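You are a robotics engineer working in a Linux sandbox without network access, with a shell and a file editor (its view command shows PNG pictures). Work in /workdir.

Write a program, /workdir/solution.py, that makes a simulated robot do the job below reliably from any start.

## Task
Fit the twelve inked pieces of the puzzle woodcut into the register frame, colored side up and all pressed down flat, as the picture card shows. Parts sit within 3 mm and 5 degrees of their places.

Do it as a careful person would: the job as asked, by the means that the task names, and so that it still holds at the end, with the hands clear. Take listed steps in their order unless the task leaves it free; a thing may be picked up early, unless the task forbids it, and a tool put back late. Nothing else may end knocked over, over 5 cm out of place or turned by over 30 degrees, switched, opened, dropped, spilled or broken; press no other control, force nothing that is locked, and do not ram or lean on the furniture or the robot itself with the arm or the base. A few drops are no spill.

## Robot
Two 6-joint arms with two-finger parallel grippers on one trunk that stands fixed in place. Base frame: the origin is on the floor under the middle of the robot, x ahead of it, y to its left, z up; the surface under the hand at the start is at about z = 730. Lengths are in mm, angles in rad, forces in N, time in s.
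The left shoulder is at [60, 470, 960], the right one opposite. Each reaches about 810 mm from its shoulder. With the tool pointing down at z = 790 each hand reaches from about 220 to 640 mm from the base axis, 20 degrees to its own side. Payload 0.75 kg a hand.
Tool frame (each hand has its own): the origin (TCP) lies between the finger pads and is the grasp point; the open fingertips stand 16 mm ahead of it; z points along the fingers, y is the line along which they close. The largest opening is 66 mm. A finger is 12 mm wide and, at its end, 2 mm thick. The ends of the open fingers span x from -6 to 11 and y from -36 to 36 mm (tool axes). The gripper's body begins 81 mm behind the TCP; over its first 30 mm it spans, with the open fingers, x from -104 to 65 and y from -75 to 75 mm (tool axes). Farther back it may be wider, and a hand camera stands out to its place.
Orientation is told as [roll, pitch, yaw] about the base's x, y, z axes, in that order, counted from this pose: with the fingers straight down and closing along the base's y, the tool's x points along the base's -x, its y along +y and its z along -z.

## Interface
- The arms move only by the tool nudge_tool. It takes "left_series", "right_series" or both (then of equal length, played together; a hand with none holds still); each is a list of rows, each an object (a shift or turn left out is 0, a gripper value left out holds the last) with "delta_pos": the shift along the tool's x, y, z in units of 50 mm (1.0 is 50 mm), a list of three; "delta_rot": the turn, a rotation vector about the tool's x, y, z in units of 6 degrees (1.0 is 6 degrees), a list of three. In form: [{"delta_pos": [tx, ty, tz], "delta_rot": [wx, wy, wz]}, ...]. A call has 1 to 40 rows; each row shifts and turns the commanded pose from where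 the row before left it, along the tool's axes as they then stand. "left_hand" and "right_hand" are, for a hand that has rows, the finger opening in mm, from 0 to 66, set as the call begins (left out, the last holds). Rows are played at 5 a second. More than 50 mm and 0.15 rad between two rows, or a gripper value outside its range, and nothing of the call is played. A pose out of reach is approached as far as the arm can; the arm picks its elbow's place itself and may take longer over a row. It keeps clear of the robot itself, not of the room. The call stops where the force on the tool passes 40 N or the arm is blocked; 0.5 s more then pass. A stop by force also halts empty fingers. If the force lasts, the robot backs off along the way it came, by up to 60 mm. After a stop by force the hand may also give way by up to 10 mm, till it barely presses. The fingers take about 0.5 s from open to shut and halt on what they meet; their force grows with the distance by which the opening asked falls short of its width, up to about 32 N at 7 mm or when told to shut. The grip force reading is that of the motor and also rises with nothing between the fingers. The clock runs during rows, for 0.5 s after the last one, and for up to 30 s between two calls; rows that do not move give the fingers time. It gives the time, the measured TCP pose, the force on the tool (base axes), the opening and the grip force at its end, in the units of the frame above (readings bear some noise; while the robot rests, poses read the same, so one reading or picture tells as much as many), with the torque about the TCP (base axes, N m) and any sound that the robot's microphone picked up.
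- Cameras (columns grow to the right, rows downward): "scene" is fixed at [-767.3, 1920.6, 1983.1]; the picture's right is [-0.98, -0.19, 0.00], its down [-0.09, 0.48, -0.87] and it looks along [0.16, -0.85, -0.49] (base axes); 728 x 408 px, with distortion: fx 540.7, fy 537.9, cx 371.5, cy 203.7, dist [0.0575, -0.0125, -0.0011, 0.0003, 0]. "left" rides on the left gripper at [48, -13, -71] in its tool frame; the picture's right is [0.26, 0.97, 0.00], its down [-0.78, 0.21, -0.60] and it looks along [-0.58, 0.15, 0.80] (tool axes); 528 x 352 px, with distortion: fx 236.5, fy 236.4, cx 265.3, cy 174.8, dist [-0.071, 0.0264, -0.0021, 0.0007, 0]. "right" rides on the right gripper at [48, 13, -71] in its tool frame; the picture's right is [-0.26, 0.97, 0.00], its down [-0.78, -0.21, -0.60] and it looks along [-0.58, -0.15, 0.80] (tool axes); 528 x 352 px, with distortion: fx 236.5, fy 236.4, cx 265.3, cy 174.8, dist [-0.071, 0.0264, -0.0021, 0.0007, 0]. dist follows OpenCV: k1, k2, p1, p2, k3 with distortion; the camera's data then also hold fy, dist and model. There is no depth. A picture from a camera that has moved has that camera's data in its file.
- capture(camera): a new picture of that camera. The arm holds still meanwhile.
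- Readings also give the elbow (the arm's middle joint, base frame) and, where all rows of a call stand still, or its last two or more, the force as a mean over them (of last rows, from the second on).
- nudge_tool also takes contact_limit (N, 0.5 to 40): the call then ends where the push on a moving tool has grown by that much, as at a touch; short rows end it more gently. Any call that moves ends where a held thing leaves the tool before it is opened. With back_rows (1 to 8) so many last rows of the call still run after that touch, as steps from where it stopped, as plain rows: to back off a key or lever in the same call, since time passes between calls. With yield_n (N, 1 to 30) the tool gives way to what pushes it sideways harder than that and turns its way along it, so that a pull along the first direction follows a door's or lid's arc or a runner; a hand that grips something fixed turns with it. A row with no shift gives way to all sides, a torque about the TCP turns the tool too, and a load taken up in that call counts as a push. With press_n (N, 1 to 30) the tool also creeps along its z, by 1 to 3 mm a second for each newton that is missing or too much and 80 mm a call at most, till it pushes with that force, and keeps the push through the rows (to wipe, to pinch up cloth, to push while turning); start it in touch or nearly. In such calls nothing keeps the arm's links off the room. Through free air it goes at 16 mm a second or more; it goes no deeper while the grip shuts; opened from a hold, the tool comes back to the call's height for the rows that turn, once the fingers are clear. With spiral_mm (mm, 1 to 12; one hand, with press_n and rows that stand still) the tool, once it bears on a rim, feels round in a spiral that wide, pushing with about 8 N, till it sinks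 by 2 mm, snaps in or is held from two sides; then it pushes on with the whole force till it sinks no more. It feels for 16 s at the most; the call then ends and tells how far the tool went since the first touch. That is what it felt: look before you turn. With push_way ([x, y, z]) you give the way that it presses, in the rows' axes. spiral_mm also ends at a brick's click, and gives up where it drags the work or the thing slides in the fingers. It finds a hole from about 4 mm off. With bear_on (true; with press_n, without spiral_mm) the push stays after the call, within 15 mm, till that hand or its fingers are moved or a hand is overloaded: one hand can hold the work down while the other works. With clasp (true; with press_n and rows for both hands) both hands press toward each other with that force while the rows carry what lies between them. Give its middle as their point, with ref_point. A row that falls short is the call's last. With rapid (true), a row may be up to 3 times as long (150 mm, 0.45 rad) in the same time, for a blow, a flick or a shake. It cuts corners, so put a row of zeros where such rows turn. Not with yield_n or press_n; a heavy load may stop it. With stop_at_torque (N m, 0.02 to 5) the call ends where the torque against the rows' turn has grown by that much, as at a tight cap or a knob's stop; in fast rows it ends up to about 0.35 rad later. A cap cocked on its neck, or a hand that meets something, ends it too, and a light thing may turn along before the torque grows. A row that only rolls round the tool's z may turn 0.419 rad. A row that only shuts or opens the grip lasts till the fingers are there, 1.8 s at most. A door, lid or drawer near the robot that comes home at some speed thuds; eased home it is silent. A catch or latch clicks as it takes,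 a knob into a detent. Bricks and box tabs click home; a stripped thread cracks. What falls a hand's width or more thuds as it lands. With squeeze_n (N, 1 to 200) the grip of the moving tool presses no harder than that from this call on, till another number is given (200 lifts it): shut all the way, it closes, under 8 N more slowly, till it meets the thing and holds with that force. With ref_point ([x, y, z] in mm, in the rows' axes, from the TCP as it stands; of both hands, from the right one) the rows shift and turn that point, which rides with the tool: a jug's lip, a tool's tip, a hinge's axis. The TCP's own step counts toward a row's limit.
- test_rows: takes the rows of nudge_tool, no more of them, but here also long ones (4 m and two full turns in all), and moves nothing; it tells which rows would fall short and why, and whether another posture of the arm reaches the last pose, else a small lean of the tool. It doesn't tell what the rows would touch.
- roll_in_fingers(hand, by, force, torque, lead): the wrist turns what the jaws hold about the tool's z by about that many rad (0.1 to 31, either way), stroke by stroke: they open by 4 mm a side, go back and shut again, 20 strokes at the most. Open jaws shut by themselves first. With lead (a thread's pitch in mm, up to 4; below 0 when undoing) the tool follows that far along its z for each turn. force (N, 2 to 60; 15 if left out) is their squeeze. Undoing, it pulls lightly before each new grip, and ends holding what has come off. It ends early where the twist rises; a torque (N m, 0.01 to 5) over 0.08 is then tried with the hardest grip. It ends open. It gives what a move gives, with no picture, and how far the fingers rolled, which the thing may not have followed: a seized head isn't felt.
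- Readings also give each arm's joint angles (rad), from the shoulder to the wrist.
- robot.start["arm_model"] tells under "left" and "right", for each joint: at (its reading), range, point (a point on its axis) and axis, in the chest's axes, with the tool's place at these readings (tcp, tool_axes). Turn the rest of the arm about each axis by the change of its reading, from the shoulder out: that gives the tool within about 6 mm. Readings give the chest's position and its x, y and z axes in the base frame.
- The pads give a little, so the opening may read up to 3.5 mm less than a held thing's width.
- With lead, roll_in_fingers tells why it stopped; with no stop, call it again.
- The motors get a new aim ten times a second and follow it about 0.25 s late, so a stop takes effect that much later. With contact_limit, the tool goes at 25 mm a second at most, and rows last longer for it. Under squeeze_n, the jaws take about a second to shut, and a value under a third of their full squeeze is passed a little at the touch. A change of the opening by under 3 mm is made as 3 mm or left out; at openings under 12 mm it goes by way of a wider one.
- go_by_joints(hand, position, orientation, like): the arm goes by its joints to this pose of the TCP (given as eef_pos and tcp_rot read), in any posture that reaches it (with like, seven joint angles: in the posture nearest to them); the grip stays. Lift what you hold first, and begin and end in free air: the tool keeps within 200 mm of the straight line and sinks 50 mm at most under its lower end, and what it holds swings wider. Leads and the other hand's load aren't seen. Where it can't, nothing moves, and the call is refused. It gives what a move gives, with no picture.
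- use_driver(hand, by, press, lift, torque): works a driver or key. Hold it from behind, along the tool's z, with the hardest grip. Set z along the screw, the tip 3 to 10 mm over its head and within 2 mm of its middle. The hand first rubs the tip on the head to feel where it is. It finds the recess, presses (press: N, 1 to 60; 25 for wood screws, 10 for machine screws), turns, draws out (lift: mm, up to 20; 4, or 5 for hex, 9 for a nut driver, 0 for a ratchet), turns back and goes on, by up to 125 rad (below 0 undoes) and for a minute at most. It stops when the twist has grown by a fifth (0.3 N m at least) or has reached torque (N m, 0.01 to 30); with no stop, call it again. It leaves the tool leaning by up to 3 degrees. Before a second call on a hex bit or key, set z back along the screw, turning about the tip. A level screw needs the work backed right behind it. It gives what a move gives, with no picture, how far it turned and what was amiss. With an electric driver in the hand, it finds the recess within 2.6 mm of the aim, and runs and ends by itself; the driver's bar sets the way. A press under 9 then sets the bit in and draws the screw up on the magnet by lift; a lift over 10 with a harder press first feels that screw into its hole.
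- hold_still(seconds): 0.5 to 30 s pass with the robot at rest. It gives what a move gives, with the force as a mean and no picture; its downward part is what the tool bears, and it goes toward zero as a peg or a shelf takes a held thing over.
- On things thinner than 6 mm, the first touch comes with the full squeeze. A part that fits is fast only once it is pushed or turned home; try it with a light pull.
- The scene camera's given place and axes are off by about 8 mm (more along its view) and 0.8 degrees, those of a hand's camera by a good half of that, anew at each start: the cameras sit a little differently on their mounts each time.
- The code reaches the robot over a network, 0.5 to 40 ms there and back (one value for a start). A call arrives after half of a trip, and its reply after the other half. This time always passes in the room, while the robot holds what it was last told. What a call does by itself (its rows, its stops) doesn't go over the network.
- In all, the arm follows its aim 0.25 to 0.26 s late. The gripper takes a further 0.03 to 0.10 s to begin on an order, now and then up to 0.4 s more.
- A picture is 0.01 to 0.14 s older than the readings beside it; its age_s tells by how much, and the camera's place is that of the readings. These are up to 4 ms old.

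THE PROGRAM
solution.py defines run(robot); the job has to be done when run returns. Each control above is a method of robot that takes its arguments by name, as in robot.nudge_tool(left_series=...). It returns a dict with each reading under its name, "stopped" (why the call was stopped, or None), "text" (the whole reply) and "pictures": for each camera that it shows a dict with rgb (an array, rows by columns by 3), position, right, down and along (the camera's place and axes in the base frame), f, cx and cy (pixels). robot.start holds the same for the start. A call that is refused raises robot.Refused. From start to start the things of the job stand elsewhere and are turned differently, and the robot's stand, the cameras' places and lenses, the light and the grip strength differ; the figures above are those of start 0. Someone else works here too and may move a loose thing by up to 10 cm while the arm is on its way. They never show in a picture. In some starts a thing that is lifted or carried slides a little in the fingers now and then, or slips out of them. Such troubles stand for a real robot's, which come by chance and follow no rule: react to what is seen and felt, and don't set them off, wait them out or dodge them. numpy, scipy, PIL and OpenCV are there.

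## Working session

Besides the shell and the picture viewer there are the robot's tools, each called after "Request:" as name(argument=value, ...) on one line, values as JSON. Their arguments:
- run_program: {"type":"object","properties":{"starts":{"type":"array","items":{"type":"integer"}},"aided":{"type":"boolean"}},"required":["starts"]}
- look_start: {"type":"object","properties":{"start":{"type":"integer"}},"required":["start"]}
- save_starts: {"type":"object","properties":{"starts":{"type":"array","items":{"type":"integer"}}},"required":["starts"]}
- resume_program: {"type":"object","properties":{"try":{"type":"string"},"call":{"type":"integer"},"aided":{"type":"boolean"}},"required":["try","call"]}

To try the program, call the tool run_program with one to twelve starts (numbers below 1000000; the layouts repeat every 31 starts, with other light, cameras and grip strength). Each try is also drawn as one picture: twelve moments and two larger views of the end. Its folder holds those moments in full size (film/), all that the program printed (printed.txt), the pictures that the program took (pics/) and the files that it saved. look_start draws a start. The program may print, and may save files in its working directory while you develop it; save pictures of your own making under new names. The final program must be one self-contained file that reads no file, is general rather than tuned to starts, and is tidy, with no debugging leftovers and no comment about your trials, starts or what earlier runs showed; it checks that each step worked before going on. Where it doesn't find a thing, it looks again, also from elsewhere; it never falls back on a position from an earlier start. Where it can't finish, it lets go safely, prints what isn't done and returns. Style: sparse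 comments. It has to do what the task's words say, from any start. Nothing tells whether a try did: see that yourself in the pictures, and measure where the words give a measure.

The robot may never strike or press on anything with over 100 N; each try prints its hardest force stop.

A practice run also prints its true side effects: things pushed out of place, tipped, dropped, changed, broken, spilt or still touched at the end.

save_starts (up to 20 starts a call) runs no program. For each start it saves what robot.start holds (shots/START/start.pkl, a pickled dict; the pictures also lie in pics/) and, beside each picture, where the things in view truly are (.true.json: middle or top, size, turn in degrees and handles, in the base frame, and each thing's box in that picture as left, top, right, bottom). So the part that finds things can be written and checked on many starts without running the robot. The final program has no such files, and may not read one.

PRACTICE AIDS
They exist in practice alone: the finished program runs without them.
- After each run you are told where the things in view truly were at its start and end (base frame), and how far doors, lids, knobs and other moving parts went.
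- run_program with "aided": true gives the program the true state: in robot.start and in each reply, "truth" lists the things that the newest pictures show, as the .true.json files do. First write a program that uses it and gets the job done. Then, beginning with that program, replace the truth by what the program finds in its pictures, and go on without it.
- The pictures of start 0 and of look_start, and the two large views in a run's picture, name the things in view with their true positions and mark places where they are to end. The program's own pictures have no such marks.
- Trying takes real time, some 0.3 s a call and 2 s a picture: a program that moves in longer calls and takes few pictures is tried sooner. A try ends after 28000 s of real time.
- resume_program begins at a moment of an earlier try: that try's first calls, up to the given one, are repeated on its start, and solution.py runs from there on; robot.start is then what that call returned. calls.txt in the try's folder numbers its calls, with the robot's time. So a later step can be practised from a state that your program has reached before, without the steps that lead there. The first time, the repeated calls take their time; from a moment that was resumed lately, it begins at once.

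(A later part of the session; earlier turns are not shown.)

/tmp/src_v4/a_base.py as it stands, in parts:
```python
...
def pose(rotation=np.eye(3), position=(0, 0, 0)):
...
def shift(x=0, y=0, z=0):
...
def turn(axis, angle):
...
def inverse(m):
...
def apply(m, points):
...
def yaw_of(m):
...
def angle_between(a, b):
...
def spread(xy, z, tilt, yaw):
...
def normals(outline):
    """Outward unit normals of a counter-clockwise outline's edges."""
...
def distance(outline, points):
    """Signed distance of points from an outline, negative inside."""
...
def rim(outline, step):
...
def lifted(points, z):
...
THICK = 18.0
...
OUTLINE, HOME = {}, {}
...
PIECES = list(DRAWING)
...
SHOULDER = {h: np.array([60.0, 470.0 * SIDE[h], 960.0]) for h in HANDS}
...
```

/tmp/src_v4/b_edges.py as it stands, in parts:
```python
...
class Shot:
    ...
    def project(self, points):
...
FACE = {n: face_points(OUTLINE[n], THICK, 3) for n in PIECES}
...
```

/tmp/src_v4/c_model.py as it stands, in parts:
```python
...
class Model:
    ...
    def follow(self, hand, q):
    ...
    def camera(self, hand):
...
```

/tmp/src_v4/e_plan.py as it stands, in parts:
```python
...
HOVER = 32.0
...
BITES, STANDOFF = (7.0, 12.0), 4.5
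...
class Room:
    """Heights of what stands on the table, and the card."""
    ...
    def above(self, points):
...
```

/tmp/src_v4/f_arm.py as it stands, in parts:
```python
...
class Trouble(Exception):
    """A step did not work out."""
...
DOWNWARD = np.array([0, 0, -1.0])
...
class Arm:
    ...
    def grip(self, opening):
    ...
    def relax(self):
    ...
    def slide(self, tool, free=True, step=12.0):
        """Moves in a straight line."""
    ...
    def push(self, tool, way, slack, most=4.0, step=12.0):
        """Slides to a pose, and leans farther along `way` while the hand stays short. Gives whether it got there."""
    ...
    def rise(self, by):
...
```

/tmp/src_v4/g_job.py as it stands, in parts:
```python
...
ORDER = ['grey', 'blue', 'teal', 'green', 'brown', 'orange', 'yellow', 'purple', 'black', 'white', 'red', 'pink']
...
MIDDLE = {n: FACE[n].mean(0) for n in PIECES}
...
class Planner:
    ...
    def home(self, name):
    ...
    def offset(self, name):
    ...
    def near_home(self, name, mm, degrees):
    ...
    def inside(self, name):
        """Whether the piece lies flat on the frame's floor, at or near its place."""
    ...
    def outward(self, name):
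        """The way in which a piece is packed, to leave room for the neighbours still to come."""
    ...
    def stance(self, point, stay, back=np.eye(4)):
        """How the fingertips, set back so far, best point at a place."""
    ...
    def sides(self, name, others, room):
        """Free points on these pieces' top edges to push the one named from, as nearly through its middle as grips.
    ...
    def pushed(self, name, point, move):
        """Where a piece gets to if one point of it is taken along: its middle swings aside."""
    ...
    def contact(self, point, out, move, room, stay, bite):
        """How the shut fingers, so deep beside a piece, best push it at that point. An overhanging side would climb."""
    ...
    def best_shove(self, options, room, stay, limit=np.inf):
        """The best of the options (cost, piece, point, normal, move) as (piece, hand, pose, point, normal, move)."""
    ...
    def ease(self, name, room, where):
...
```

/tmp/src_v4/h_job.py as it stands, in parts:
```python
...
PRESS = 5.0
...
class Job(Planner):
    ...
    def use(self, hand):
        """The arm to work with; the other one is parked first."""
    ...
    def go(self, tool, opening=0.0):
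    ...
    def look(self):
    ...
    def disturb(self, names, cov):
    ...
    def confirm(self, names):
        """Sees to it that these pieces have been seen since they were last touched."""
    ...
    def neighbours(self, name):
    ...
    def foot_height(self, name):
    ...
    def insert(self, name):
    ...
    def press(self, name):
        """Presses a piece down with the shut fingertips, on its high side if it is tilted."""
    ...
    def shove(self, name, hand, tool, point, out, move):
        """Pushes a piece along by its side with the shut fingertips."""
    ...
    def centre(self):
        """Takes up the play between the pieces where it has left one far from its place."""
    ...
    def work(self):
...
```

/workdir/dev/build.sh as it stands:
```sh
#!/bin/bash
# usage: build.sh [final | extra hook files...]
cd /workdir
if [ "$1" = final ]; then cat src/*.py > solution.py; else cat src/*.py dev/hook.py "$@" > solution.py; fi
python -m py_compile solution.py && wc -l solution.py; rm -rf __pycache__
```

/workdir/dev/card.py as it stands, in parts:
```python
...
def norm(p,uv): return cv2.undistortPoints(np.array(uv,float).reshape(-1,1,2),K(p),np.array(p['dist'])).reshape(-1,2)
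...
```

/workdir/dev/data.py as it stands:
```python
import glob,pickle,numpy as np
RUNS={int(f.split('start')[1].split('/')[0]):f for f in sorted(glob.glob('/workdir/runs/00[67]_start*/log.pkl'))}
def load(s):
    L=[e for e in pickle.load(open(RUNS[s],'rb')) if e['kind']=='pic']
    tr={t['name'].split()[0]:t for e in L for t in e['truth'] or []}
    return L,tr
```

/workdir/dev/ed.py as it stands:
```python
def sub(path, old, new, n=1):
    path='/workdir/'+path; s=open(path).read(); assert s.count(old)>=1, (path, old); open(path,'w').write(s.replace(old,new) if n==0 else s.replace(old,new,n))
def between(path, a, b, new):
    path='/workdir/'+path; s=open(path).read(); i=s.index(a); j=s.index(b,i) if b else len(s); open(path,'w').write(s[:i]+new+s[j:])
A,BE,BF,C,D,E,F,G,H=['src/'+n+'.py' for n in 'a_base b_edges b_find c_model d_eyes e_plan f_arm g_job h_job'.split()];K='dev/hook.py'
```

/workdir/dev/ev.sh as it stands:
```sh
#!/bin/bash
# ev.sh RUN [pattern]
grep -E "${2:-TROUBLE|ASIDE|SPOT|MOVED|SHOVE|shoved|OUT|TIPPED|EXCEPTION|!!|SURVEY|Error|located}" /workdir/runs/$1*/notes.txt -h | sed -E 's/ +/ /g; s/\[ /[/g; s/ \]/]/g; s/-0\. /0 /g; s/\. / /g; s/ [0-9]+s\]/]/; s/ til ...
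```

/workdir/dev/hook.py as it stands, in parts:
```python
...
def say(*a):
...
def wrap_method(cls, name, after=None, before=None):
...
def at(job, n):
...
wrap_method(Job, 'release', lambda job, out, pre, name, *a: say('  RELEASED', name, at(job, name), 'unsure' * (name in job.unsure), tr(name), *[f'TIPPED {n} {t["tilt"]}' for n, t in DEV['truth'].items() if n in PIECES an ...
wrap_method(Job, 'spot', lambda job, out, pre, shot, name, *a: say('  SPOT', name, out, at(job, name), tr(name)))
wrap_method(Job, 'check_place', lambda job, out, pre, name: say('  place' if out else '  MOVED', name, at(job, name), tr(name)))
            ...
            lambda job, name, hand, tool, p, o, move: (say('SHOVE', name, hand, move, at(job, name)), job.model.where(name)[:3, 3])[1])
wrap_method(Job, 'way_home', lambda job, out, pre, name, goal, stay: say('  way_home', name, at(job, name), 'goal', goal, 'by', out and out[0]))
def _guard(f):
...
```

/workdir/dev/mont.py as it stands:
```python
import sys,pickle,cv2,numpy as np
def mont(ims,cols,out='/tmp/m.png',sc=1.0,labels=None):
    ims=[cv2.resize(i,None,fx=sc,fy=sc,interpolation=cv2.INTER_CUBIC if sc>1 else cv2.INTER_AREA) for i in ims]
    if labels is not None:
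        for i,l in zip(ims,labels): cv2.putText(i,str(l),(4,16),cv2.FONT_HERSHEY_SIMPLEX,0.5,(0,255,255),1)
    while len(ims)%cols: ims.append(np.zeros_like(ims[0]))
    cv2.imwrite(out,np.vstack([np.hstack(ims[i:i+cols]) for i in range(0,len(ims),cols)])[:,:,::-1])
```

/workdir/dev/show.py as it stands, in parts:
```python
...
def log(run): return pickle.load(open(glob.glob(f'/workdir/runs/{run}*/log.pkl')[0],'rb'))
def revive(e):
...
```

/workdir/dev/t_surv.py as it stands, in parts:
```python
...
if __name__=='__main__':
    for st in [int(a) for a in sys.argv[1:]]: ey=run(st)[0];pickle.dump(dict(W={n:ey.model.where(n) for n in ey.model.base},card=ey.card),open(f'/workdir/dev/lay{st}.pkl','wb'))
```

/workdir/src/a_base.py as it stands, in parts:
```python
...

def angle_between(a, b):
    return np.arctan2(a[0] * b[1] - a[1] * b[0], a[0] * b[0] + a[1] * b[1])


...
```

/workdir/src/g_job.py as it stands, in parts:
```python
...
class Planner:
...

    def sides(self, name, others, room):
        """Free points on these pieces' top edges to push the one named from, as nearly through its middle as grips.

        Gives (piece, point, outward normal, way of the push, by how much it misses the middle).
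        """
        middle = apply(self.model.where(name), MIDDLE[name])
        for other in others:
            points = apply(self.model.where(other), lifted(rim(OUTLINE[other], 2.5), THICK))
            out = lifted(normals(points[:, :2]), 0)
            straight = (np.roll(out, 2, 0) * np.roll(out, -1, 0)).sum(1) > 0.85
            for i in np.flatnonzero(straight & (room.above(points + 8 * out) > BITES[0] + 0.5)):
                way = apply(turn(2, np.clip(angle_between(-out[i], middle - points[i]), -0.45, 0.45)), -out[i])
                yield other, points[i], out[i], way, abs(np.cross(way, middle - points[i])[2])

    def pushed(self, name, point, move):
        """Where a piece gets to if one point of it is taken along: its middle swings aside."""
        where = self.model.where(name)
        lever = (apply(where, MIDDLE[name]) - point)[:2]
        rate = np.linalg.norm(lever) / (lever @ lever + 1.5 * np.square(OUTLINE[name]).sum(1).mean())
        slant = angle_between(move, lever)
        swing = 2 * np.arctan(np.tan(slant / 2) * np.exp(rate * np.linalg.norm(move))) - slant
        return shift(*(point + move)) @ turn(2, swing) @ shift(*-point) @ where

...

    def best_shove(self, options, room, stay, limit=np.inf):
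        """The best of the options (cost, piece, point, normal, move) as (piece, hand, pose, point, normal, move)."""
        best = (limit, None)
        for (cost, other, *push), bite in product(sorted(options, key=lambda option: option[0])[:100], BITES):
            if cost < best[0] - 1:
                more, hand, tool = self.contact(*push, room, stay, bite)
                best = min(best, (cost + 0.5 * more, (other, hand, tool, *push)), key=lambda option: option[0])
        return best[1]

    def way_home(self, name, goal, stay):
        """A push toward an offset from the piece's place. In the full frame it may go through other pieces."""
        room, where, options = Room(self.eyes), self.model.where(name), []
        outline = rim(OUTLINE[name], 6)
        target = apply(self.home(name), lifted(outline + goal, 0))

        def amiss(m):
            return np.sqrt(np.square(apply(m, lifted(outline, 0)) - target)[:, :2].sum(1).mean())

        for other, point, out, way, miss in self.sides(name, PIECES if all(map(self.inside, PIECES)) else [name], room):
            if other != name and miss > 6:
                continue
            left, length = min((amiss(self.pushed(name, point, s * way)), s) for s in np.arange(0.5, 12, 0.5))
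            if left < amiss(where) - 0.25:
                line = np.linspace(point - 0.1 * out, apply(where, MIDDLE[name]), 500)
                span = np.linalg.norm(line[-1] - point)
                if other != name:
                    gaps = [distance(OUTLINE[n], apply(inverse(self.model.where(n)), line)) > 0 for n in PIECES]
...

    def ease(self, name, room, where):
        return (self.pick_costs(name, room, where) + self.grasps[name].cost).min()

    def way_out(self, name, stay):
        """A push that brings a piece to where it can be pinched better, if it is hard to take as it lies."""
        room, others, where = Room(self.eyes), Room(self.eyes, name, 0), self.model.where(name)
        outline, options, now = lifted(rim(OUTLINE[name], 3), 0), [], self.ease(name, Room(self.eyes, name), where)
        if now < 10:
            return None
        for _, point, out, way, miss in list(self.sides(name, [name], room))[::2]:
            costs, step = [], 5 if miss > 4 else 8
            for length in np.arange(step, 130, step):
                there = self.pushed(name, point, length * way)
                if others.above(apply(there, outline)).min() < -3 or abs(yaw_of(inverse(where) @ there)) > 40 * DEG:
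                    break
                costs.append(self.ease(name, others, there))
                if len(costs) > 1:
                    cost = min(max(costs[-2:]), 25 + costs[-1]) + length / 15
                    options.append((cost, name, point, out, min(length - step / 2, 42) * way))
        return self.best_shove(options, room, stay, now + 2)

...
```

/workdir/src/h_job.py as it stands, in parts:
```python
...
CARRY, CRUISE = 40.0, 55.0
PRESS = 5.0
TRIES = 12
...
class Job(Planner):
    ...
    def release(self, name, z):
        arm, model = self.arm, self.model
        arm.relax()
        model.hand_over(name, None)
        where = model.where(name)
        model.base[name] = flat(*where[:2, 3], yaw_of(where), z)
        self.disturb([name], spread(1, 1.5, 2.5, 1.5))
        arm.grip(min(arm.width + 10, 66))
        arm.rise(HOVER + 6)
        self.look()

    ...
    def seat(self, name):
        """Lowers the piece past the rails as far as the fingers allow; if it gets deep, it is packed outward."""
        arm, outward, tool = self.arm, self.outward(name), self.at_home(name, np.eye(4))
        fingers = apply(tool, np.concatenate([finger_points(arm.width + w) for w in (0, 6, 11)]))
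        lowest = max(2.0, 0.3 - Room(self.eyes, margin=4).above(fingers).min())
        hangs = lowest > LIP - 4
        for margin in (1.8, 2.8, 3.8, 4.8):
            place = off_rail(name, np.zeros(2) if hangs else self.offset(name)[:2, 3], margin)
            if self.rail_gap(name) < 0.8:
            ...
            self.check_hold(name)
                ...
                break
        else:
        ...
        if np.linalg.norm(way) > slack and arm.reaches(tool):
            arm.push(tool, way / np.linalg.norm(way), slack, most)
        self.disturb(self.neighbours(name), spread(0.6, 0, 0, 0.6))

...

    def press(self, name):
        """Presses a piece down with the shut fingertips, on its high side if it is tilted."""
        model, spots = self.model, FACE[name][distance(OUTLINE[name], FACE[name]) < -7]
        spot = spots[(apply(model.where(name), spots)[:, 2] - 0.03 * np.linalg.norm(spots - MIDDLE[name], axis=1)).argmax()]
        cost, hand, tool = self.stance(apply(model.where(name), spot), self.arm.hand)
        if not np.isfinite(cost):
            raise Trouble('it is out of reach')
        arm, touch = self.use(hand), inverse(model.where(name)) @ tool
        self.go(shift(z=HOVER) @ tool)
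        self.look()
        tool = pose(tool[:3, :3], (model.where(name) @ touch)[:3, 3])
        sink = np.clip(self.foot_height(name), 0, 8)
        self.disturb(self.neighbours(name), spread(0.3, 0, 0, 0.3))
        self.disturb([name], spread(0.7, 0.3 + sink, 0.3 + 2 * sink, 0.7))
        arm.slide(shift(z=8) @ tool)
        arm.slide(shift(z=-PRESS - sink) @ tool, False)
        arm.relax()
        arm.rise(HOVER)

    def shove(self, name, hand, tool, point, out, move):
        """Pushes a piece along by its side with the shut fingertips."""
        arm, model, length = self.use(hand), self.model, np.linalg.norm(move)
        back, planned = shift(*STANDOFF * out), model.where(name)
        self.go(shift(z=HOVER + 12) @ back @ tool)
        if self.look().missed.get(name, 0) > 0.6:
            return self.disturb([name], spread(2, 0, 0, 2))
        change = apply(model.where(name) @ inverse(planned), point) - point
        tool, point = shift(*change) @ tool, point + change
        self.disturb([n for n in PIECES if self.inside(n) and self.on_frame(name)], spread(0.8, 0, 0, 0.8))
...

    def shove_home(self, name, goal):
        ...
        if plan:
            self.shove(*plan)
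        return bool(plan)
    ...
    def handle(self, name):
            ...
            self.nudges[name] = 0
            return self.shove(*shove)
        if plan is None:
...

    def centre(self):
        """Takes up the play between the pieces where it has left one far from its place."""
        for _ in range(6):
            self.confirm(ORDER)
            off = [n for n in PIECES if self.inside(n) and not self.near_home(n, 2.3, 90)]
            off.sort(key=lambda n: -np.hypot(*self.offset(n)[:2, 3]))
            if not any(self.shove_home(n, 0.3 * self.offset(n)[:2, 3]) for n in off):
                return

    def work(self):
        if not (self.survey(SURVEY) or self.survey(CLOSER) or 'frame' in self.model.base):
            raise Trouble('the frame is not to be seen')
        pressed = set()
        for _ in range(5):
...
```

```bash
cd /workdir/dev; cat > /tmp/e1.py <<'EOF'
import sys; sys.path.insert(0,'/workdir/dev')
from ed import *
between(G, "    def sides(self, name, others, room):", "    def pushed(self", '''    def sides(self, name, room):
        """Free points on a piece's top edge to push it from, as nearly through its middle as the fingers grip.

        Gives (point, outward normal, way of the push, by how much it misses the middle).
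        """
        where = self.model.where(name)
        middle, points = apply(where, MIDDLE[name]), apply(where, lifted(rim(OUTLINE[name], 2.5), THICK))
        out = lifted(normals(points[:, :2]), 0)
        straight = (np.roll(out, 2, 0) * np.roll(out, -1, 0)).sum(1) > 0.85
        for i in np.flatnonzero(straight & (room.above(points + 8 * out) > BITES[0] + 0.5)):
            way = apply(turn(2, np.clip(angle_between(-out[i], middle - points[i]), -0.45, 0.45)), -out[i])
            yield points[i], out[i], way, abs(np.cross(way, middle - points[i])[2])

''')
between(G, "    def best_shove(self", "    def ease(self", '''    def best_shove(self, options, room, stay, limit=np.inf):
        """The best of the options (cost, point, normal, move) as (hand, pose, point, normal, move)."""
        best = (limit, None)
        for (cost, *push), bite in product(sorted(options, key=lambda option: option[0])[:100], BITES):
            if cost < best[0] - 1:
                more, hand, tool = self.contact(*push, room, stay, bite)
                best = min(best, (cost + 0.5 * more, (hand, tool, *push)), key=lambda option: option[0])
        return best[1]

    def way_home(self, name, goal, stay):
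        """A push toward an offset from the piece's place."""
        room, where, options = Room(self.eyes), self.model.where(name), []
        outline = rim(OUTLINE[name], 6)
        target = apply(self.home(name), lifted(outline + goal, 0))

        def amiss(m):
            return np.sqrt(np.square(apply(m, lifted(outline, 0)) - target)[:, :2].sum(1).mean())

        for point, out, way, miss in self.sides(name, room):
            left, length = min((amiss(self.pushed(name, point, s * way)), s) for s in np.arange(0.5, 12, 0.5))
            if left < amiss(where) - 0.25:
                span = np.linalg.norm(apply(where, MIDDLE[name]) - point)
                options.append((6 * left + miss / 6 + span / 30 + 6 * (1 + out @ way), point, out, length * way))
        return self.best_shove(options, room, stay)

''')
sub(G, "for _, point, out, way, miss in list(self.sides(name, [name], room))[::2]:", "for point, out, way, miss in list(self.sides(name, room))[::2]:")
sub(G, "options.append((cost, name, point, out, min(", "options.append((cost, point, out, min(")
sub(H, "            self.shove(*plan)", "            self.shove(name, *plan)")
sub(H, "return self.shove(*shove)", "return self.shove(name, *shove)")
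sub(H, "PRESS = 5.0", "PRESS = 2.5")
between(H, "    def press(self, name):", "    def shove(self", '''    def press(self, name):
        """Presses a piece down with the shut fingertips: a tilted one on its high side, a stray one with a rub home."""
        model, spots = self.model, FACE[name][distance(OUTLINE[name], FACE[name]) < -7]
        spot = spots[(apply(model.where(name), spots)[:, 2] - 0.03 * np.linalg.norm(spots - MIDDLE[name], axis=1)).argmax()]
        cost, hand, tool = self.stance(apply(model.where(name), spot), self.arm.hand)
        if not np.isfinite(cost):
            raise Trouble('it is out of reach')
        arm, touch = self.use(hand), inverse(model.where(name)) @ tool
        self.go(shift(z=HOVER) @ tool)
        self.look()
        where, sink = model.where(name), np.clip(self.foot_height(name), 0, 8)
        tool = pose(tool[:3, :3], (where @ touch)[:3, 3])
        stray = self.inside(name) and not self.near_home(name, 1.7, 3) and name not in self.unsure
        self.disturb(self.neighbours(name), spread(0.3 + 0.5 * stray, 0, 0, 0.3 + 0.5 * stray))
        self.disturb([name], spread(0.7 + stray, 0.3 + sink, 0.3 + 2 * sink, 0.7 + stray))
        # A pressing arm gives way outward.
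        lean = shift(*PRESS * (DOWNWARD + 0.3 * unit((SHOULDER[hand] - tool[:3, 3]) * (1, 1, 0))))
        arm.slide(shift(z=8) @ tool)
        arm.push(shift(z=-sink) @ lean @ tool, DOWNWARD, PRESS + 0.8, 2)
        if stray:
            move = (self.home(name) - where)[:3, 3] * (1, 1, 0)
            goal = shift(*move) @ lean @ arm.tool()
            goal[:3, :3] = turn(2, -yaw_of(self.offset(name)))[:3, :3] @ goal[:3, :3]
            arm.push(goal, unit(move), 0.5, 3)
        arm.relax()
        arm.rise(HOVER)

''')
between(H, "    def centre(self):", "    def work(self", '''    def centre(self):
        """Takes up the play between the pieces where it has left one far from its place."""
        rubs = Counter()
        for _ in range(8):
            self.confirm(ORDER)
            off = [n for n in PIECES if self.inside(n) and not self.near_home(n, 2.2, 3.8)]
            if not off:
                return
            name = max(off, key=lambda n: np.hypot(*self.offset(n)[:2, 3]) - 0.4 * rubs[n])
            rubs[name] += 1
            self.press(name)

''')
sub(A, "def angle_between(a, b):", "def unit(v):\n    return v / np.linalg.norm(v)\n\n\ndef angle_between(a, b):")
sub(H, "arm.push(tool, way / np.linalg.norm(way), slack, most)", "arm.push(tool, unit(way), slack, most)")
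sub(H, """        arm.grip(min(arm.width + 10, 66))
        arm.rise(HOVER + 6)""", """        for opening in arm.width + np.array([0, 3.2, 10]):
            arm.grip(min(opening, 66))
        arm.rise(HOVER + 6)""")
sub(K, "'goal', goal, 'by', out and out[0]))", "'goal', goal, bool(out)))")
sub(K, "wrap_method(Job, 'spot',", "wrap_method(Job, 'release', None, lambda job, name, *a: say('  letting', name, at(job, name)))\nwrap_method(Job, 'spot',")
EOF
python /tmp/e1.py; cd ..; dev/build.sh; grep -n "TIP\b" src/b_*.py | head -3
```

```text
2128 solution.py
src/b_find.py:6:TIP = np.array([3.8, 0, 15.4])
src/b_find.py:63:        edges = Edges(shot, seen, lines, (TIP[None], ink[None]), reach, np.ones_like(shot.free))
```

Request:
run_program(starts=[10,11,12,14], aided=true)

```text
start 10: the program ran to its end; ended at 715 s after 456 calls; force stops 0; side effects: none; picture: runs/025_start10/film.png
truly, at the start (base frame, mm): grey woodcut piece middle [319.0, 299.0, 739.0], turned 99.0 degrees; blue woodcut piece middle [556.0, -85.0, 739.0], turned 76.0 degrees; teal woodcut piece middle [376.0, -207.0, 739.0], turned -6.0 degrees; green woodcut piece middle [457.0, -238.0, 739.0], turned 95.0 degrees; brown woodcut piece middle [417.0, -361.0, 739.0], turned -92.0 degrees; yellow woodcut piece middle [388.0, 129.0, 739.0], turned -102.0 degrees; white woodcut piece middle [330.0, -322.0, 739.0], turned 100.0 degrees; pink woodcut piece middle [502.0, -342.0, 739.0], turned 142.0 degrees; red woodcut piece middle [289.0, 200.0, 739.0], turned 117.0 degrees; black woodcut piece middle [280.0, -126.0, 739.0], turned -178.0 degrees; purple woodcut piece middle [436.0, 314.0, 739.0], turned 6.0 degrees; orange woodcut piece middle [556.0, 266.0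, 739.0], turned 21.0 degrees
truly, at the end (base frame, mm): grey woodcut piece middle [381.0, 3.0, 748.0], turned -90.0 degrees; blue woodcut piece middle [374.0, -61.0, 748.0], turned -90.0 degrees; teal woodcut piece middle [387.0, -123.0, 748.0], turned -90.0 degrees; green woodcut piece middle [407.0, -9.0, 748.0], turned -90.0 degrees; brown woodcut piece middle [395.0, -73.0, 748.0], turned -90.0 degrees; yellow woodcut piece middle [437.0, -124.0, 748.0], turned -91.0 degrees; white woodcut piece middle [444.0, -76.0, 748.0], turned -90.0 degrees; red woodcut piece middle [455.0, -2.0, 748.0], turned -90.0 degrees; black woodcut piece middle [464.0, 14.0, 748.0], turned -90.0 degrees; purple woodcut piece middle [475.0, -40.0, 748.0], turned -90.0 degrees; orange woodcut piece middle [471.0, -112.0, 748.0], turned -90.0 degrees; scrap tray middle [350.0, 460.0, 745.0], turned -90.0 degrees; knurled end nut middle [550.0, 560.0, 738.0], turned -90.0 degrees; roller spindle middle [380.0, 750.0, 846.0], turned -90.0 degrees; roller handle middle [560.0, 640.0, 752.0], turned -90.0 degrees
All twelve pieces lie in their places, pressed flat.
{'SURVEY:': 1, 'PLAN': 14, 'IN': 12, 'RELEASED': 13, 'SPOT': 2, 'MOVED': 1, 'SHOVE': 2, 'PRESS': 12} inside 12
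clock 714.8 calls 456 pics 130 cpu 52

start 11: the program ran to its end; ended at 769 s after 488 calls; force stops 0; side effects: none; picture: runs/025_start11/film.png
truly, at the start (base frame, mm): grey woodcut piece middle [429.0, 449.0, 739.0], turned -39.0 degrees; blue woodcut piece middle [296.0, 147.0, 739.0], turned -49.0 degrees; teal woodcut piece middle [564.0, -166.0, 739.0], turned -115.0 degrees; green woodcut piece middle [563.0, 3.0, 739.0], turned -149.0 degrees; brown woodcut piece middle [480.0, -143.0, 739.0], turned -119.0 degrees; yellow woodcut piece middle [306.0, 28.0, 739.0], turned -50.0 degrees; white woodcut piece middle [379.0, -156.0, 739.0], turned 68.0 degrees; pink woodcut piece middle [527.0, -269.0, 739.0], turned -36.0 degrees; red woodcut piece middle [298.0, 361.0, 739.0], turned -98.0 degrees; black woodcut piece middle [380.0, -49.0, 739.0], turned 91.0 degrees; purple woodcut piece middle [278.0, 241.0, 739.0], turned 103.0 degrees; orange woodcut piece middle [544.0, 286.0, 739.0], turned 73.0 degrees
truly, at the end (base frame, mm): grey woodcut piece middle [381.0, 153.0, 748.0], turned -90.0 degrees; blue woodcut piece middle [374.0, 89.0, 748.0], turned -90.0 degrees; green woodcut piece middle [407.0, 141.0, 748.0], turned -90.0 degrees; brown woodcut piece middle [395.0, 77.0, 748.0], turned -90.0 degrees; yellow woodcut piece middle [438.0, 26.0, 748.0], turned -90.0 degrees; white woodcut piece middle [443.0, 73.0, 748.0], turned -90.0 degrees; pink woodcut piece middle [441.0, 116.0, 748.0], turned -90.0 degrees; red woodcut piece middle [456.0, 147.0, 748.0], turned -89.0 degrees; black woodcut piece middle [464.0, 164.0, 748.0], turned -90.0 degrees; purple woodcut piece middle [475.0, 110.0, 748.0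], turned -90.0 degrees; orange woodcut piece middle [471.0, 38.0, 748.0], turned -90.0 degrees; scrap tray middle [350.0, 610.0, 745.0], turned -90.0 degrees; knurled end nut middle [550.0, 710.0, 738.0], turned -90.0 degrees
All twelve pieces lie in their places, pressed flat.
{'SURVEY:': 1, 'PLAN': 14, 'IN': 12, 'RELEASED': 13, 'SHOVE': 2, 'TROUBLE': 1, 'SPOT': 4, 'PRESS': 13} inside 12
clock 768.5 calls 488 pics 134 cpu 53

start 12: the program ran to its end; ended at 793 s after 519 calls; force stops 0; side effects: none; picture: runs/025_start12/film.png
truly, at the start (base frame, mm): grey woodcut piece middle [479.0, 239.0, 739.0], turned -78.0 degrees; blue woodcut piece middle [531.0, 342.0, 739.0], turned 134.0 degrees; teal woodcut piece middle [304.0, 70.0, 739.0], turned 35.0 degrees; green woodcut piece middle [402.0, -80.0, 739.0], turned 165.0 degrees; brown woodcut piece middle [295.0, -121.0, 739.0], turned -58.0 degrees; yellow woodcut piece middle [307.0, 259.0, 739.0], turned -27.0 degrees; white woodcut piece middle [294.0, -215.0, 739.0], turned -15.0 degrees; pink woodcut piece middle [501.0, -140.0, 739.0], turned 24.0 degrees; red woodcut piece middle [417.0, 334.0, 739.0], turned 18.0 degrees; black woodcut piece middle [555.0, 10.0, 739.0], turned 50.0 degrees; purple woodcut piece middle [494.0, 434.0, 739.0], turned -32.0 degrees; orange woodcut piece middle [587.0, 162.0, 739.0], turned 93.0 degrees
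truly, at the end (base frame, mm): grey woodcut piece middle [381.0, 153.0, 748.0], turned -90.0 degrees; blue woodcut piece middle [374.0, 90.0, 748.0], turned -90.0 degrees; teal woodcut piece middle [387.0, 27.0, 748.0], turned -90.0 degrees; green woodcut piece middle [407.0, 141.0, 748.0], turned -90.0 degrees; brown woodcut piece middle [395.0, 78.0, 748.0], turned -90.0 degrees; yellow woodcut piece middle [436.0, 26.0, 748.0], turned -90.0 degrees; white woodcut piece middle [443.0, 74.0, 748.0], turned -90.0 degrees; pink woodcut piece middle [442.0, 116.0, 748.0], turned -89.0 degrees; red woodcut piece middle [456.0, 147.0, 748.0], turned -90.0 degrees; black woodcut piece middle [464.0, 164.0, 748.0], turned -90.0 degrees; purple woodcut piece middle [475.0, 109.0, 748.0], turned -90.0 degrees; orange woodcut piece middle [470.0, 38.0, 748.0], turned -90.0 degrees; scrap tray middle [350.0, 610.0, 745.0], turned -90.0 degrees
All twelve pieces lie in their places, pressed flat.
{'SURVEY:': 1, 'PLAN': 15, 'IN': 12, 'RELEASED': 15, 'SHOVE': 4, 'PRESS': 12} inside 12
clock 792.6 calls 519 pics 143 cpu 52

start 14: the program ran to its end; ended at 875 s after 595 calls; force stops 0; side effects: none; picture: runs/025_start14/film.png
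truly, at the start (base frame, mm): grey woodcut piece middle [616.0, 197.0, 739.0], turned -84.0 degrees; blue woodcut piece middle [451.0, 206.0, 739.0], turned -146.0 degrees; teal woodcut piece middle [626.0, -141.0, 739.0], turned 98.0 degrees; green woodcut piece middle [521.0, -306.0, 739.0], turned 94.0 degrees; brown woodcut piece middle [392.0, -296.0, 739.0], turned -114.0 degrees; yellow woodcut piece middle [472.0, 319.0, 739.0], turned 123.0 degrees; white woodcut piece middle [535.0, -129.0, 739.0], turned -20.0 degrees; pink woodcut piece middle [370.0, -91.0, 739.0], turned -98.0 degrees; red woodcut piece middle [293.0, 109.0, 739.0], turned 61.0 degrees; black woodcut piece middle [235.0, 30.0, 739.0], turned -72.0 degrees; purple woodcut piece middle [360.0, 391.0, 739.0], turned -58.0 degrees; orange woodcut piece middle [273.0, 186.0, 739.0], turned -176.0 degrees
truly, at the end (base frame, mm): grey woodcut piece middle [616.0, 197.0, 739.0], turned -84.0 degrees; blue woodcut piece middle [374.0, 40.0, 748.0], turned -90.0 degrees; teal woodcut piece middle [387.0, -23.0, 748.0], turned -90.0 degrees; green woodcut piece middle [407.0, 91.0, 748.0], turned -90.0 degrees; brown woodcut piece middle [396.0, 26.0, 748.0], turned -90.0 degrees; yellow woodcut piece middle [437.0, -24.0, 748.0], turned -90.0 degrees; white woodcut piece middle [444.0, 25.0, 748.0], turned -90.0 degrees; pink woodcut piece middle [442.0, 65.0, 748.0], turned -92.0 degrees; red woodcut piece middle [455.0, 97.0, 748.0], turned -90.0 degrees; black woodcut piece middle [464.0, 114.0, 748.0], turned -90.0 degrees; purple woodcut piece middle [475.0, 60.0, 748.0], turned -90.0 degrees; orange woodcut piece middle [471.0, -11.0, 748.0], turned -90.0 degrees; scrap tray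 middle [350.0, 560.0, 745.0], turned -90.0 degrees; knurled end nut middle [550.0, 660.0, 738.0], turned -90.0 degrees
Not in place: grey. Last trouble: it is not to be seen
{'SURVEY:': 1, 'TROUBLE': 3, 'PLAN': 13, 'IN': 11, 'RELEASED': 12, 'SPOT': 2, 'MOVED': 1, 'SHOVE': 4, 'PRESS': 11} inside 11
clock 875.1 calls 595 pics 200 cpu 64
```

```bash
cd /workdir; dev/ev.sh 025_start14; cat src/b_find.py; cd dev; cat > t_where.py <<'EOF'
from show import *
run,name=sys.argv[1],sys.argv[2]; p=np.array([float(a) for a in sys.argv[3:6]])
for e in log(run):
    if e['kind']=='pic':
        ey,sh=revive(e); ey.model.follow(sh.hand,sh.q); c=apply(inverse(ey.model.camera(sh.hand)),p)
        if c[2]>0:
            u=sh.project(c[None])[0]
            if 20<u[0]<508 and 20<u[1]<330 and np.hypot(*c[:2])<1.4*c[2]: print(e['n'],e['h'],u.round(),round(np.linalg.norm(c)),end=' | ')
EOF
OMP_NUM_THREADS=1 python t_where.py 025_start14 grey 616 197 748
```

```text
[44 p20] SURVEY: missing ['grey']
[93 p44] TROUBLE it is not to be seen
[142 p68] TROUBLE it is not to be seen
[191 p92] TROUBLE it is not to be seen
[259 p111] SPOT green False unknown true [478 -259 739.] yaw 95.0 tilt 0
[259 p111] MOVED green at [521.8 -303.5 730 0 0 93.9] true [478 -259 739.] yaw 95.0 tilt 0
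[261 p112] SPOT green True at [479.4 -256.4 730 0 0 95.6] true [478 -259 739.] yaw 95.0 tilt 0
[261 p112] located green at [479.4 -256.4 730 0 0 95.6] true [478 -259 739.] yaw 95.0 tilt 0
[381 p147] SHOVE green left [-3 0.1 0.] off [-0.2 1.5 0.1 0 0 -2.8]
[390 p149] shoved green by [-2.8 -0.4 -0.] off [0.3 -1.2 0.1 0 0 -0.2] 
[415 p157] located yellow off [0.8 -0.4 0 0 0 -0.2] true [437 -24 748.] yaw -90.0 tilt 0
[415 p157] SHOVE brown left [-1.5 -0.4 0.] off [-0.9 0.2 0 0 0 -3.7]
[423 p159] shoved brown by [-0.4 -0.3 -0.] off [-0.7 -0.2 0 0 0 -3.7] 
[425 p160] located purple off [1.8 0.6 0 0 0 0.3] true [475 57 748.] yaw -90.0 tilt 0
[425 p160] SHOVE purple left [0.7 0.7 0.] off [1.8 0.6 0 0 0 0.3]
[433 p162] shoved purple by [-0.2 0.2 0.] off [1.6 0.5 0 0 0 0.1] 
[435 p163] located brown off [-0.7 0 0 0 0 -3.9] true [397 28 748.] yaw -94.0 tilt 0
[485 p177] SHOVE white left [2.4 -5 0.] off [-3.6 -2.3 0.1 0 -0.1 -0.1]
[493 p179] shoved white by [1 -4 0.] off [0.2 -1.1 0.1 0 0 0.1] 
[495 p180] located brown off [-0.8 -0.9 0 0 0 0.6] true [395 28 748.] yaw -90.0 tilt 0
[592 p199] located green off [-0.2 -1.6 0.1 0 0 0.2] true [407 91 748.] yaw -90.0 tilt 0
[594 p200] located orange off [-0.2 0.2 0 0 0 -0.4] true [471 -11 748.] yaw -90.0 tilt 0


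# ---------------------------------------------------------------- fingers

# One finger in tool axes, with y counted from half the opening.
TIP = np.array([3.8, 0, 15.4])
FINGER_SOLIDS = [
    np.array([(8.9, 0, 15.4), (-1.2, -0.2, 15.4), (18, 23, -33), (-28, 7, -59), (11, 4, -34), (-5, 33, -75)]),
    np.array([(28, 7, -48), (26, 25, -45), (26, 7, -54), (29, 25, -53), (3, 4, -65), (20, 23, -80),
              (17, 10, -33), (22, 21, -39)])]
FINGER_EDGES = np.array([[(14.5, 12.1, -12), (8.9, 0.2, 15.4)], [(8.9, -0.05, 15.4), (-1.25, -0.15, 15.4)],
                         [(-1.25, -0.15, 15.4), (-13.45, 3.1, -20)]])


def finger_lines(opening):
    lines = FINGER_EDGES + (0, opening / 2, 0)
    return np.r_[lines, (lines * (1, -1, 1))[:, ::-1]]


def finger_mask(shot, lens, opening):
    mask = np.zeros(shot.rgb.shape[:2], np.uint8)
    for solid in FINGER_SOLIDS:
        for side in (1, -1):
            p = apply(inverse(lens), (solid + (0, opening / 2, 0)) * (1, side, 1))
            pixels = p[:, :2] / np.maximum(p[:, 2:], 3) * shot.focal * 0.985 + shot.centre
            cv2.fillConvexPoly(mask, cv2.convexHull(np.int32(pixels.round())), 1)
    return mask


def piece_mask(shot, seen, name, foot=0):
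    mask = np.zeros(shot.rgb.shape[:2], np.uint8)
    outline = rim(OUTLINE[name], 15)
    top, bottom = (np.int32(shot.project(apply(seen, lifted(outline, z))).round()) for z in (THICK, foot))
    if min(top.min(), bottom.min()) > -1000:
        cv2.fillPoly(mask, [top], 1)
        for side in np.stack([top, np.roll(top, 1, 0), np.roll(bottom, 1, 0), bottom], 1):
            cv2.fillConvexPoly(mask, side, 1)
    return mask


def beside(mask, margin=2):
    return 1 - cv2.dilate(mask, np.ones((2 * margin + 1,) * 2)).astype(np.float32)


def finger_edges(shot, lens):
    """Edges of the open fingers, from a first guess of the camera's place on the tool."""
    lines, seen = finger_lines(shot.opening), inverse(lens)
    dark = cv2.medianBlur(shot.rgb.max(2), 3) < 0.5 * np.percentile(shot.rgb[:100].max(2), 70)
    signed = np.where(dark, 1, -1).astype(np.float32)
    smooth = cv2.GaussianBlur(signed, (0, 0), 2)
    points = np.concatenate([np.linspace(a, b, 8)[1:-1] for a, b in lines])
    ahead = np.concatenate([np.linspace(a, b, 8)[2:] for a, b in lines])
    for span, step in ((14, 2), (2, 0.5)):
        moves = np.stack(np.meshgrid(*[np.arange(-span, span + 0.1, step)] * 3), -1).reshape(-1, 1, 3)
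        pixels = shot.project(apply(seen, points) + moves)
        along = shot.project(apply(seen, ahead) + moves) - pixels
        out = along[..., ::-1] * (-1, 1) / np.linalg.norm(along, axis=-1, keepdims=True)
        score = (shot.sample(smooth, pixels - 3 * out) - shot.sample(smooth, pixels + 3 * out)).sum(1)
        seen = pose(position=moves[score.argmax(), 0]) @ seen
    ink = np.median(shot.rgb[dark & (finger_mask(shot, inverse(seen), shot.opening) > 0)], 0)
    cov = adjoint(inverse(seen)) @ spread(2, 2, 0.5, 0.5) @ adjoint(inverse(seen)).T
    for reach in (4, 3, 2):
        edges = Edges(shot, seen, lines, (TIP[None], ink[None]), reach, np.ones_like(shot.free))
        for _ in range(3):
            h, g = edges.equations(shot, seen, reach / 3)
            seen = seen @ motion(np.linalg.solve(np.eye(6) + cov @ h, cov @ g))
    return seen, edges


# ---------------------------------------------------------------- finding things by colour

# Hue (degrees), saturation and brightness, with the table's grey as white.
INKS = {
    'blue': ((205, 240), (0.28, 1), (0.6, 2)),
    'teal': ((155, 198), (0.25, 1), (0.6, 2)),
    'green': ((75, 135), (0.2, 1), (0.55, 2)),
    'yellow': ((46, 66), (0.38, 1), (0.95, 2)),
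    'pink': ((292, 343), (0.16, 1), (0.9, 2)),
    'purple': ((250, 286), (0.26, 1), (0.6, 2)),
    'red': ((-10, 16), (0.3, 1), (0.93, 2)),
    'orange': ((22, 41), (0.54, 1), (1.0, 2)),
    'brown': ((0, 24), (0.17, 0.68), (0.42, 0.97)),
    'white': ((0, 360), (0, 0.15), (1.18, 2)),
    'black': ((0, 360), (0, 0.27), (0, 0.66)),
    'grey': ((0, 360), (0, 0.16), (0.68, 1.22)),
    'frame': ((15, 62), (0.13, 0.66), (0.55, 2)),
}


def ink_match(rgb, grey, name):
    """True where colours may be that body's."""
    hsv = cv2.cvtColor(np.float32(rgb / grey).reshape(1, -1, 3), cv2.COLOR_RGB2HSV)[0]
    (h0, h1), (s0, s1), (v0, v1) = INKS[name]
    h, s, v = hsv.T
    return (((h - h0) % 360 <= h1 - h0) & (s >= s0) & (s <= s1) & (v >= v0) & (v <= v1)).reshape(rgb.shape[:-1])


def table_grey(shot, camera):
    points = apply(inverse(camera), lifted(grid(np.arange(260, 640, 12), np.arange(-360, 620, 12)), TABLE))
    pixels = shot.project(points)
    pixels = pixels[(shot.sample(shot.free, pixels) > 0.99) & (np.linalg.norm(points, axis=-1) < 520)]
    colours = shot.sample(shot.rgb, pixels)
    return colours[(np.ptp(colours, axis=1) < 0.22 * colours.max(1)) & (colours.max(1) > 70)]


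def evidence(shot, grey, name):
    """+1 where the picture shows that body's ink, -1 where not. Grey is told from the table by its hatching."""
    match = ink_match(cv2.medianBlur(shot.rgb, 3), grey, name).astype(np.uint8)
    if name == 'grey':
        light = cv2.GaussianBlur(shot.rgb[..., 0] / grey[0], (0, 0), 0.6)
        lines = cv2.morphologyEx(light, cv2.MORPH_TOPHAT, np.ones((5, 5))) * match
        blueness = cv2.blur(np.clip((shot.rgb[..., 2] / grey[2] - light) * match, -0.02, 0.12), (5, 5))
        return np.clip(cv2.blur(np.minimum(lines, 0.12), (5, 5)) * 30 + blueness * 18 - 1.2, -1, 1) * match + match - 1
    if name in ('red', 'brown'):
        match = cv2.morphologyEx(match, cv2.MORPH_CLOSE, np.ones((5, 5)))
    return 2 * match.astype(np.float32) - 1


def stencil(outline, yaw, cell):
    half = int((np.linalg.norm(outline, axis=1).max() + 8) / cell) + 1
    image = np.zeros((2 * half + 1,) * 2, np.uint8)
    corners = apply(turn(2, yaw), lifted(outline, 0))[:, :2] / cell + half
    cv2.fillPoly(image, [np.int32(corners * 16)], 1, shift=4)
    ring = cv2.dilate(image, cv2.getStructuringElement(cv2.MORPH_ELLIPSE, (7, 7))) - image
    return np.float32(image / image.sum() - 0.7 * (ring / ring.sum()))


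def candidates(shot, camera, name, signs, z, centre, radius, yaws, least=0.6):
    """Best level poses of a body, with its foot at height z, in a map of its colour."""
    outline, cell, top = (OUTER, 4.0, RAIL) if name == 'frame' else (OUTLINE[name], 1.5, THICK)
    size = np.linalg.norm(outline, axis=1).max()

    def seen_from_above(middle, reach, step):
        steps = np.arange(-reach, reach + step, step)
        places = grid(steps + middle[0], steps + middle[1])
        points = apply(inverse(camera), lifted(places, z + top))
        near = np.linalg.norm(points, axis=-1) < 2.6 * (camera[2, 3] - z) + 40
        return places, shot.sample(signs, shot.project(points)) * near

    places, plan = seen_from_above(centre, radius + size, 5.0)
    plan = cv2.GaussianBlur(np.maximum(plan, 0), (0, 0), size / 15)
    plan -= 0.7 * cv2.GaussianBlur(plan, (0, 0), size / 5)
    plan[np.linalg.norm(places - centre, axis=-1) > radius + size / 2] = 0
    found = []
    for _ in range(3):
        peak = np.unravel_index(plan.argmax(), plan.shape)
        if plan[peak] < 0.07:
            break
        plan[np.linalg.norm(places - places[peak], axis=-1) < size] = 0
        spots, patch = seen_from_above(places[peak], 1.5 * size + 12, cell)
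        for yaw in yaws:
            shape = stencil(outline, yaw, cell)
            _, score, _, (i, j) = cv2.minMaxLoc(cv2.matchTemplate(patch, shape, cv2.TM_CCORR))
            found.append((score, *spots[j + len(shape) // 2, i + len(shape) // 2], yaw))
    best = []
    for score, x, y, yaw in sorted(found, reverse=True):
        distinct = all(abs(wrap(yaw - yaw_of(m))) > 0.35 or np.hypot(x - m[0, 3], y - m[1, 3]) > size / 2 for m in best)
        if score > max(least, max(found)[0] - 0.3) and distinct and len(best) < 4:
            best.append(flat(x, y, yaw, z))
    return best
1 left [273. 290.] 452 | 2 left [272. 289.] 458 | 3 left [282. 210.] 437 | 4 left [292. 142.] 406 | 5 left [311.  65.] 373 | 6 left [141.  56.] 438 | 7 left [146. 135.] 467 | 8 left [140. 209.] 493 | 9 left [123. 298.] 513 | 10 left [123. 299.] 513 | 16 right [420.  57.] 474 | 17 right [412. 134.] 500 | 18 right [419. 210.] 524 | 19 right [443. 300.] 542 | 20 right [443. 301.] 542 | 30 right [485. 316.] 472 | 31 right [490. 248.] 429 | 32 right [495. 168.] 399 | 34 left [355. 301.] 396 | 35 left [365. 242.] 344 | 36 left [389. 172.] 304 | 37 left [199. 168.] 284 | 38 left [201. 245.] 326 | 39 left [199. 306.] 380 | 42 left [ 41. 314.] 479 | 43 left [ 32. 247.] 438 | 44 left [ 25. 168.] 408 | 46 left [355. 300.] 395 | 47 left [366. 242.] 344 | 48 left [388. 170.] 304 | 49 left [200. 168.] 286 | 50 left [199. 243.] 326 | 51 left [200. 307.] 382 | 54 left [ 44. 313.] 480 | 55 left [ 34. 247.] 438 | 56 left [ 23. 168.] 407 | 66 right [485. 314.] 472 | 67 right [491. 247.] 430 | 68 right [496. 168.] 399 | 78 right [485. 314.] 472 | 79 right [491. 246.] 430 | 80 right [499. 167.] 399 | 82 left [354. 300.] 397 | 83 left [365. 244.] 343 | 84 left [388. 174.] 304 | 85 left [198. 171.] 284 | 86 left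 [199. 245.] 325 | 87 left [200. 307.] 382 | 90 left [ 42. 314.] 480 | 91 left [ 35. 245.] 437 | 92 left [ 23. 166.] 407 | 104 right [478. 301.] 399 | 105 right [483. 305.] 398 | 143 left [102. 276.] 247 | 144 left [102. 277.] 247 | 145 left [ 88. 295.] 239 | 146 left [ 77. 305.] 234 | 147 left [106. 272.] 250 | 152 left [319. 311.] 239 | 153 left [324. 313.] 235 | 156 left [317. 300.] 243 | 157 left [496. 184.] 368 | 158 left [411. 275.] 320 | 159 left [413. 277.] 322 | 160 left [385. 191.] 307 | 161 left [420. 244.] 304 | 162 left [424. 241.] 301 | 163 left [389. 240.] 371 | 171 left [366. 324.] 398 | 172 left [369. 326.] 397 | 188 left [ 92. 309.] 352 | 190 left [ 35. 229.] 288 | 191 left [ 60. 269.] 334 | 200 left [ 24. 240.] 309 | 
```

```bash
cd /workdir/dev; export OMP_NUM_THREADS=1 OPENBLAS_NUM_THREADS=1; cat m2.py; cat env.py | head -30; python m2.py 025_start14:5,36,37,160
```

```text
from show import *
ims=[];lab=[]
for a in sys.argv[1:]:
    run,ns=a.split(':');P={e['n']:e for e in log(run) if e['kind']=='pic'}
    for n in ns.split(','): ims.append(draw(P[int(n)],float(os.environ.get('SC',1)),not os.environ.get('RAW')));lab.append(run[-2:]+':'+n)
mont(ims,min(len(ims),int(os.environ.get('COLS',3))),labels=lab)
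import sys,time; sys.path.insert(0,'/workdir/dev')
import glob
for f in sorted(glob.glob('/workdir/src/*.py')): exec(compile(open(f).read(),f,'exec'))
from data import *
from mont import mont
np.set_printoptions(precision=2,suppress=True,linewidth=170)
def rd(s,h): return pose(Rotation.from_euler('xyz',s[h+'_tcp_rot']).as_matrix(),s[h+'_eef_pos'])@DOWN
def campose(p):
    u,_,v=np.linalg.svd(np.c_[p['right'],p['down'],p['along']]);return pose(u@v,p['position'])
def drawl(im,shot,seen,lines,col=(0,255,0),sc=1):
    for a,b in lines:
        Q=apply(seen,np.linspace(a,b,8))
        if Q[:,2].min()>8: cv2.polylines(im,[np.int32(((shot.project(Q).clip(-2e3,2e3)+.5)*sc-.5)*16)],False,col,1,cv2.LINE_AA,4)
def darkmask(rgb):
    m=(cv2.medianBlur(rgb,5).max(2)<np.percentile(rgb[:110].max(2),60)*.55).astype(np.uint8);m[:70]=0
    m=cv2.morphologyEx(m,cv2.MORPH_OPEN,np.ones((5,5)));m[-3:]=1
    n,l=cv2.connectedComponents(m);return 1-cv2.dilate((l==l[-1,0]).astype(np.uint8),np.ones((5,5))).astype(np.float32)
```

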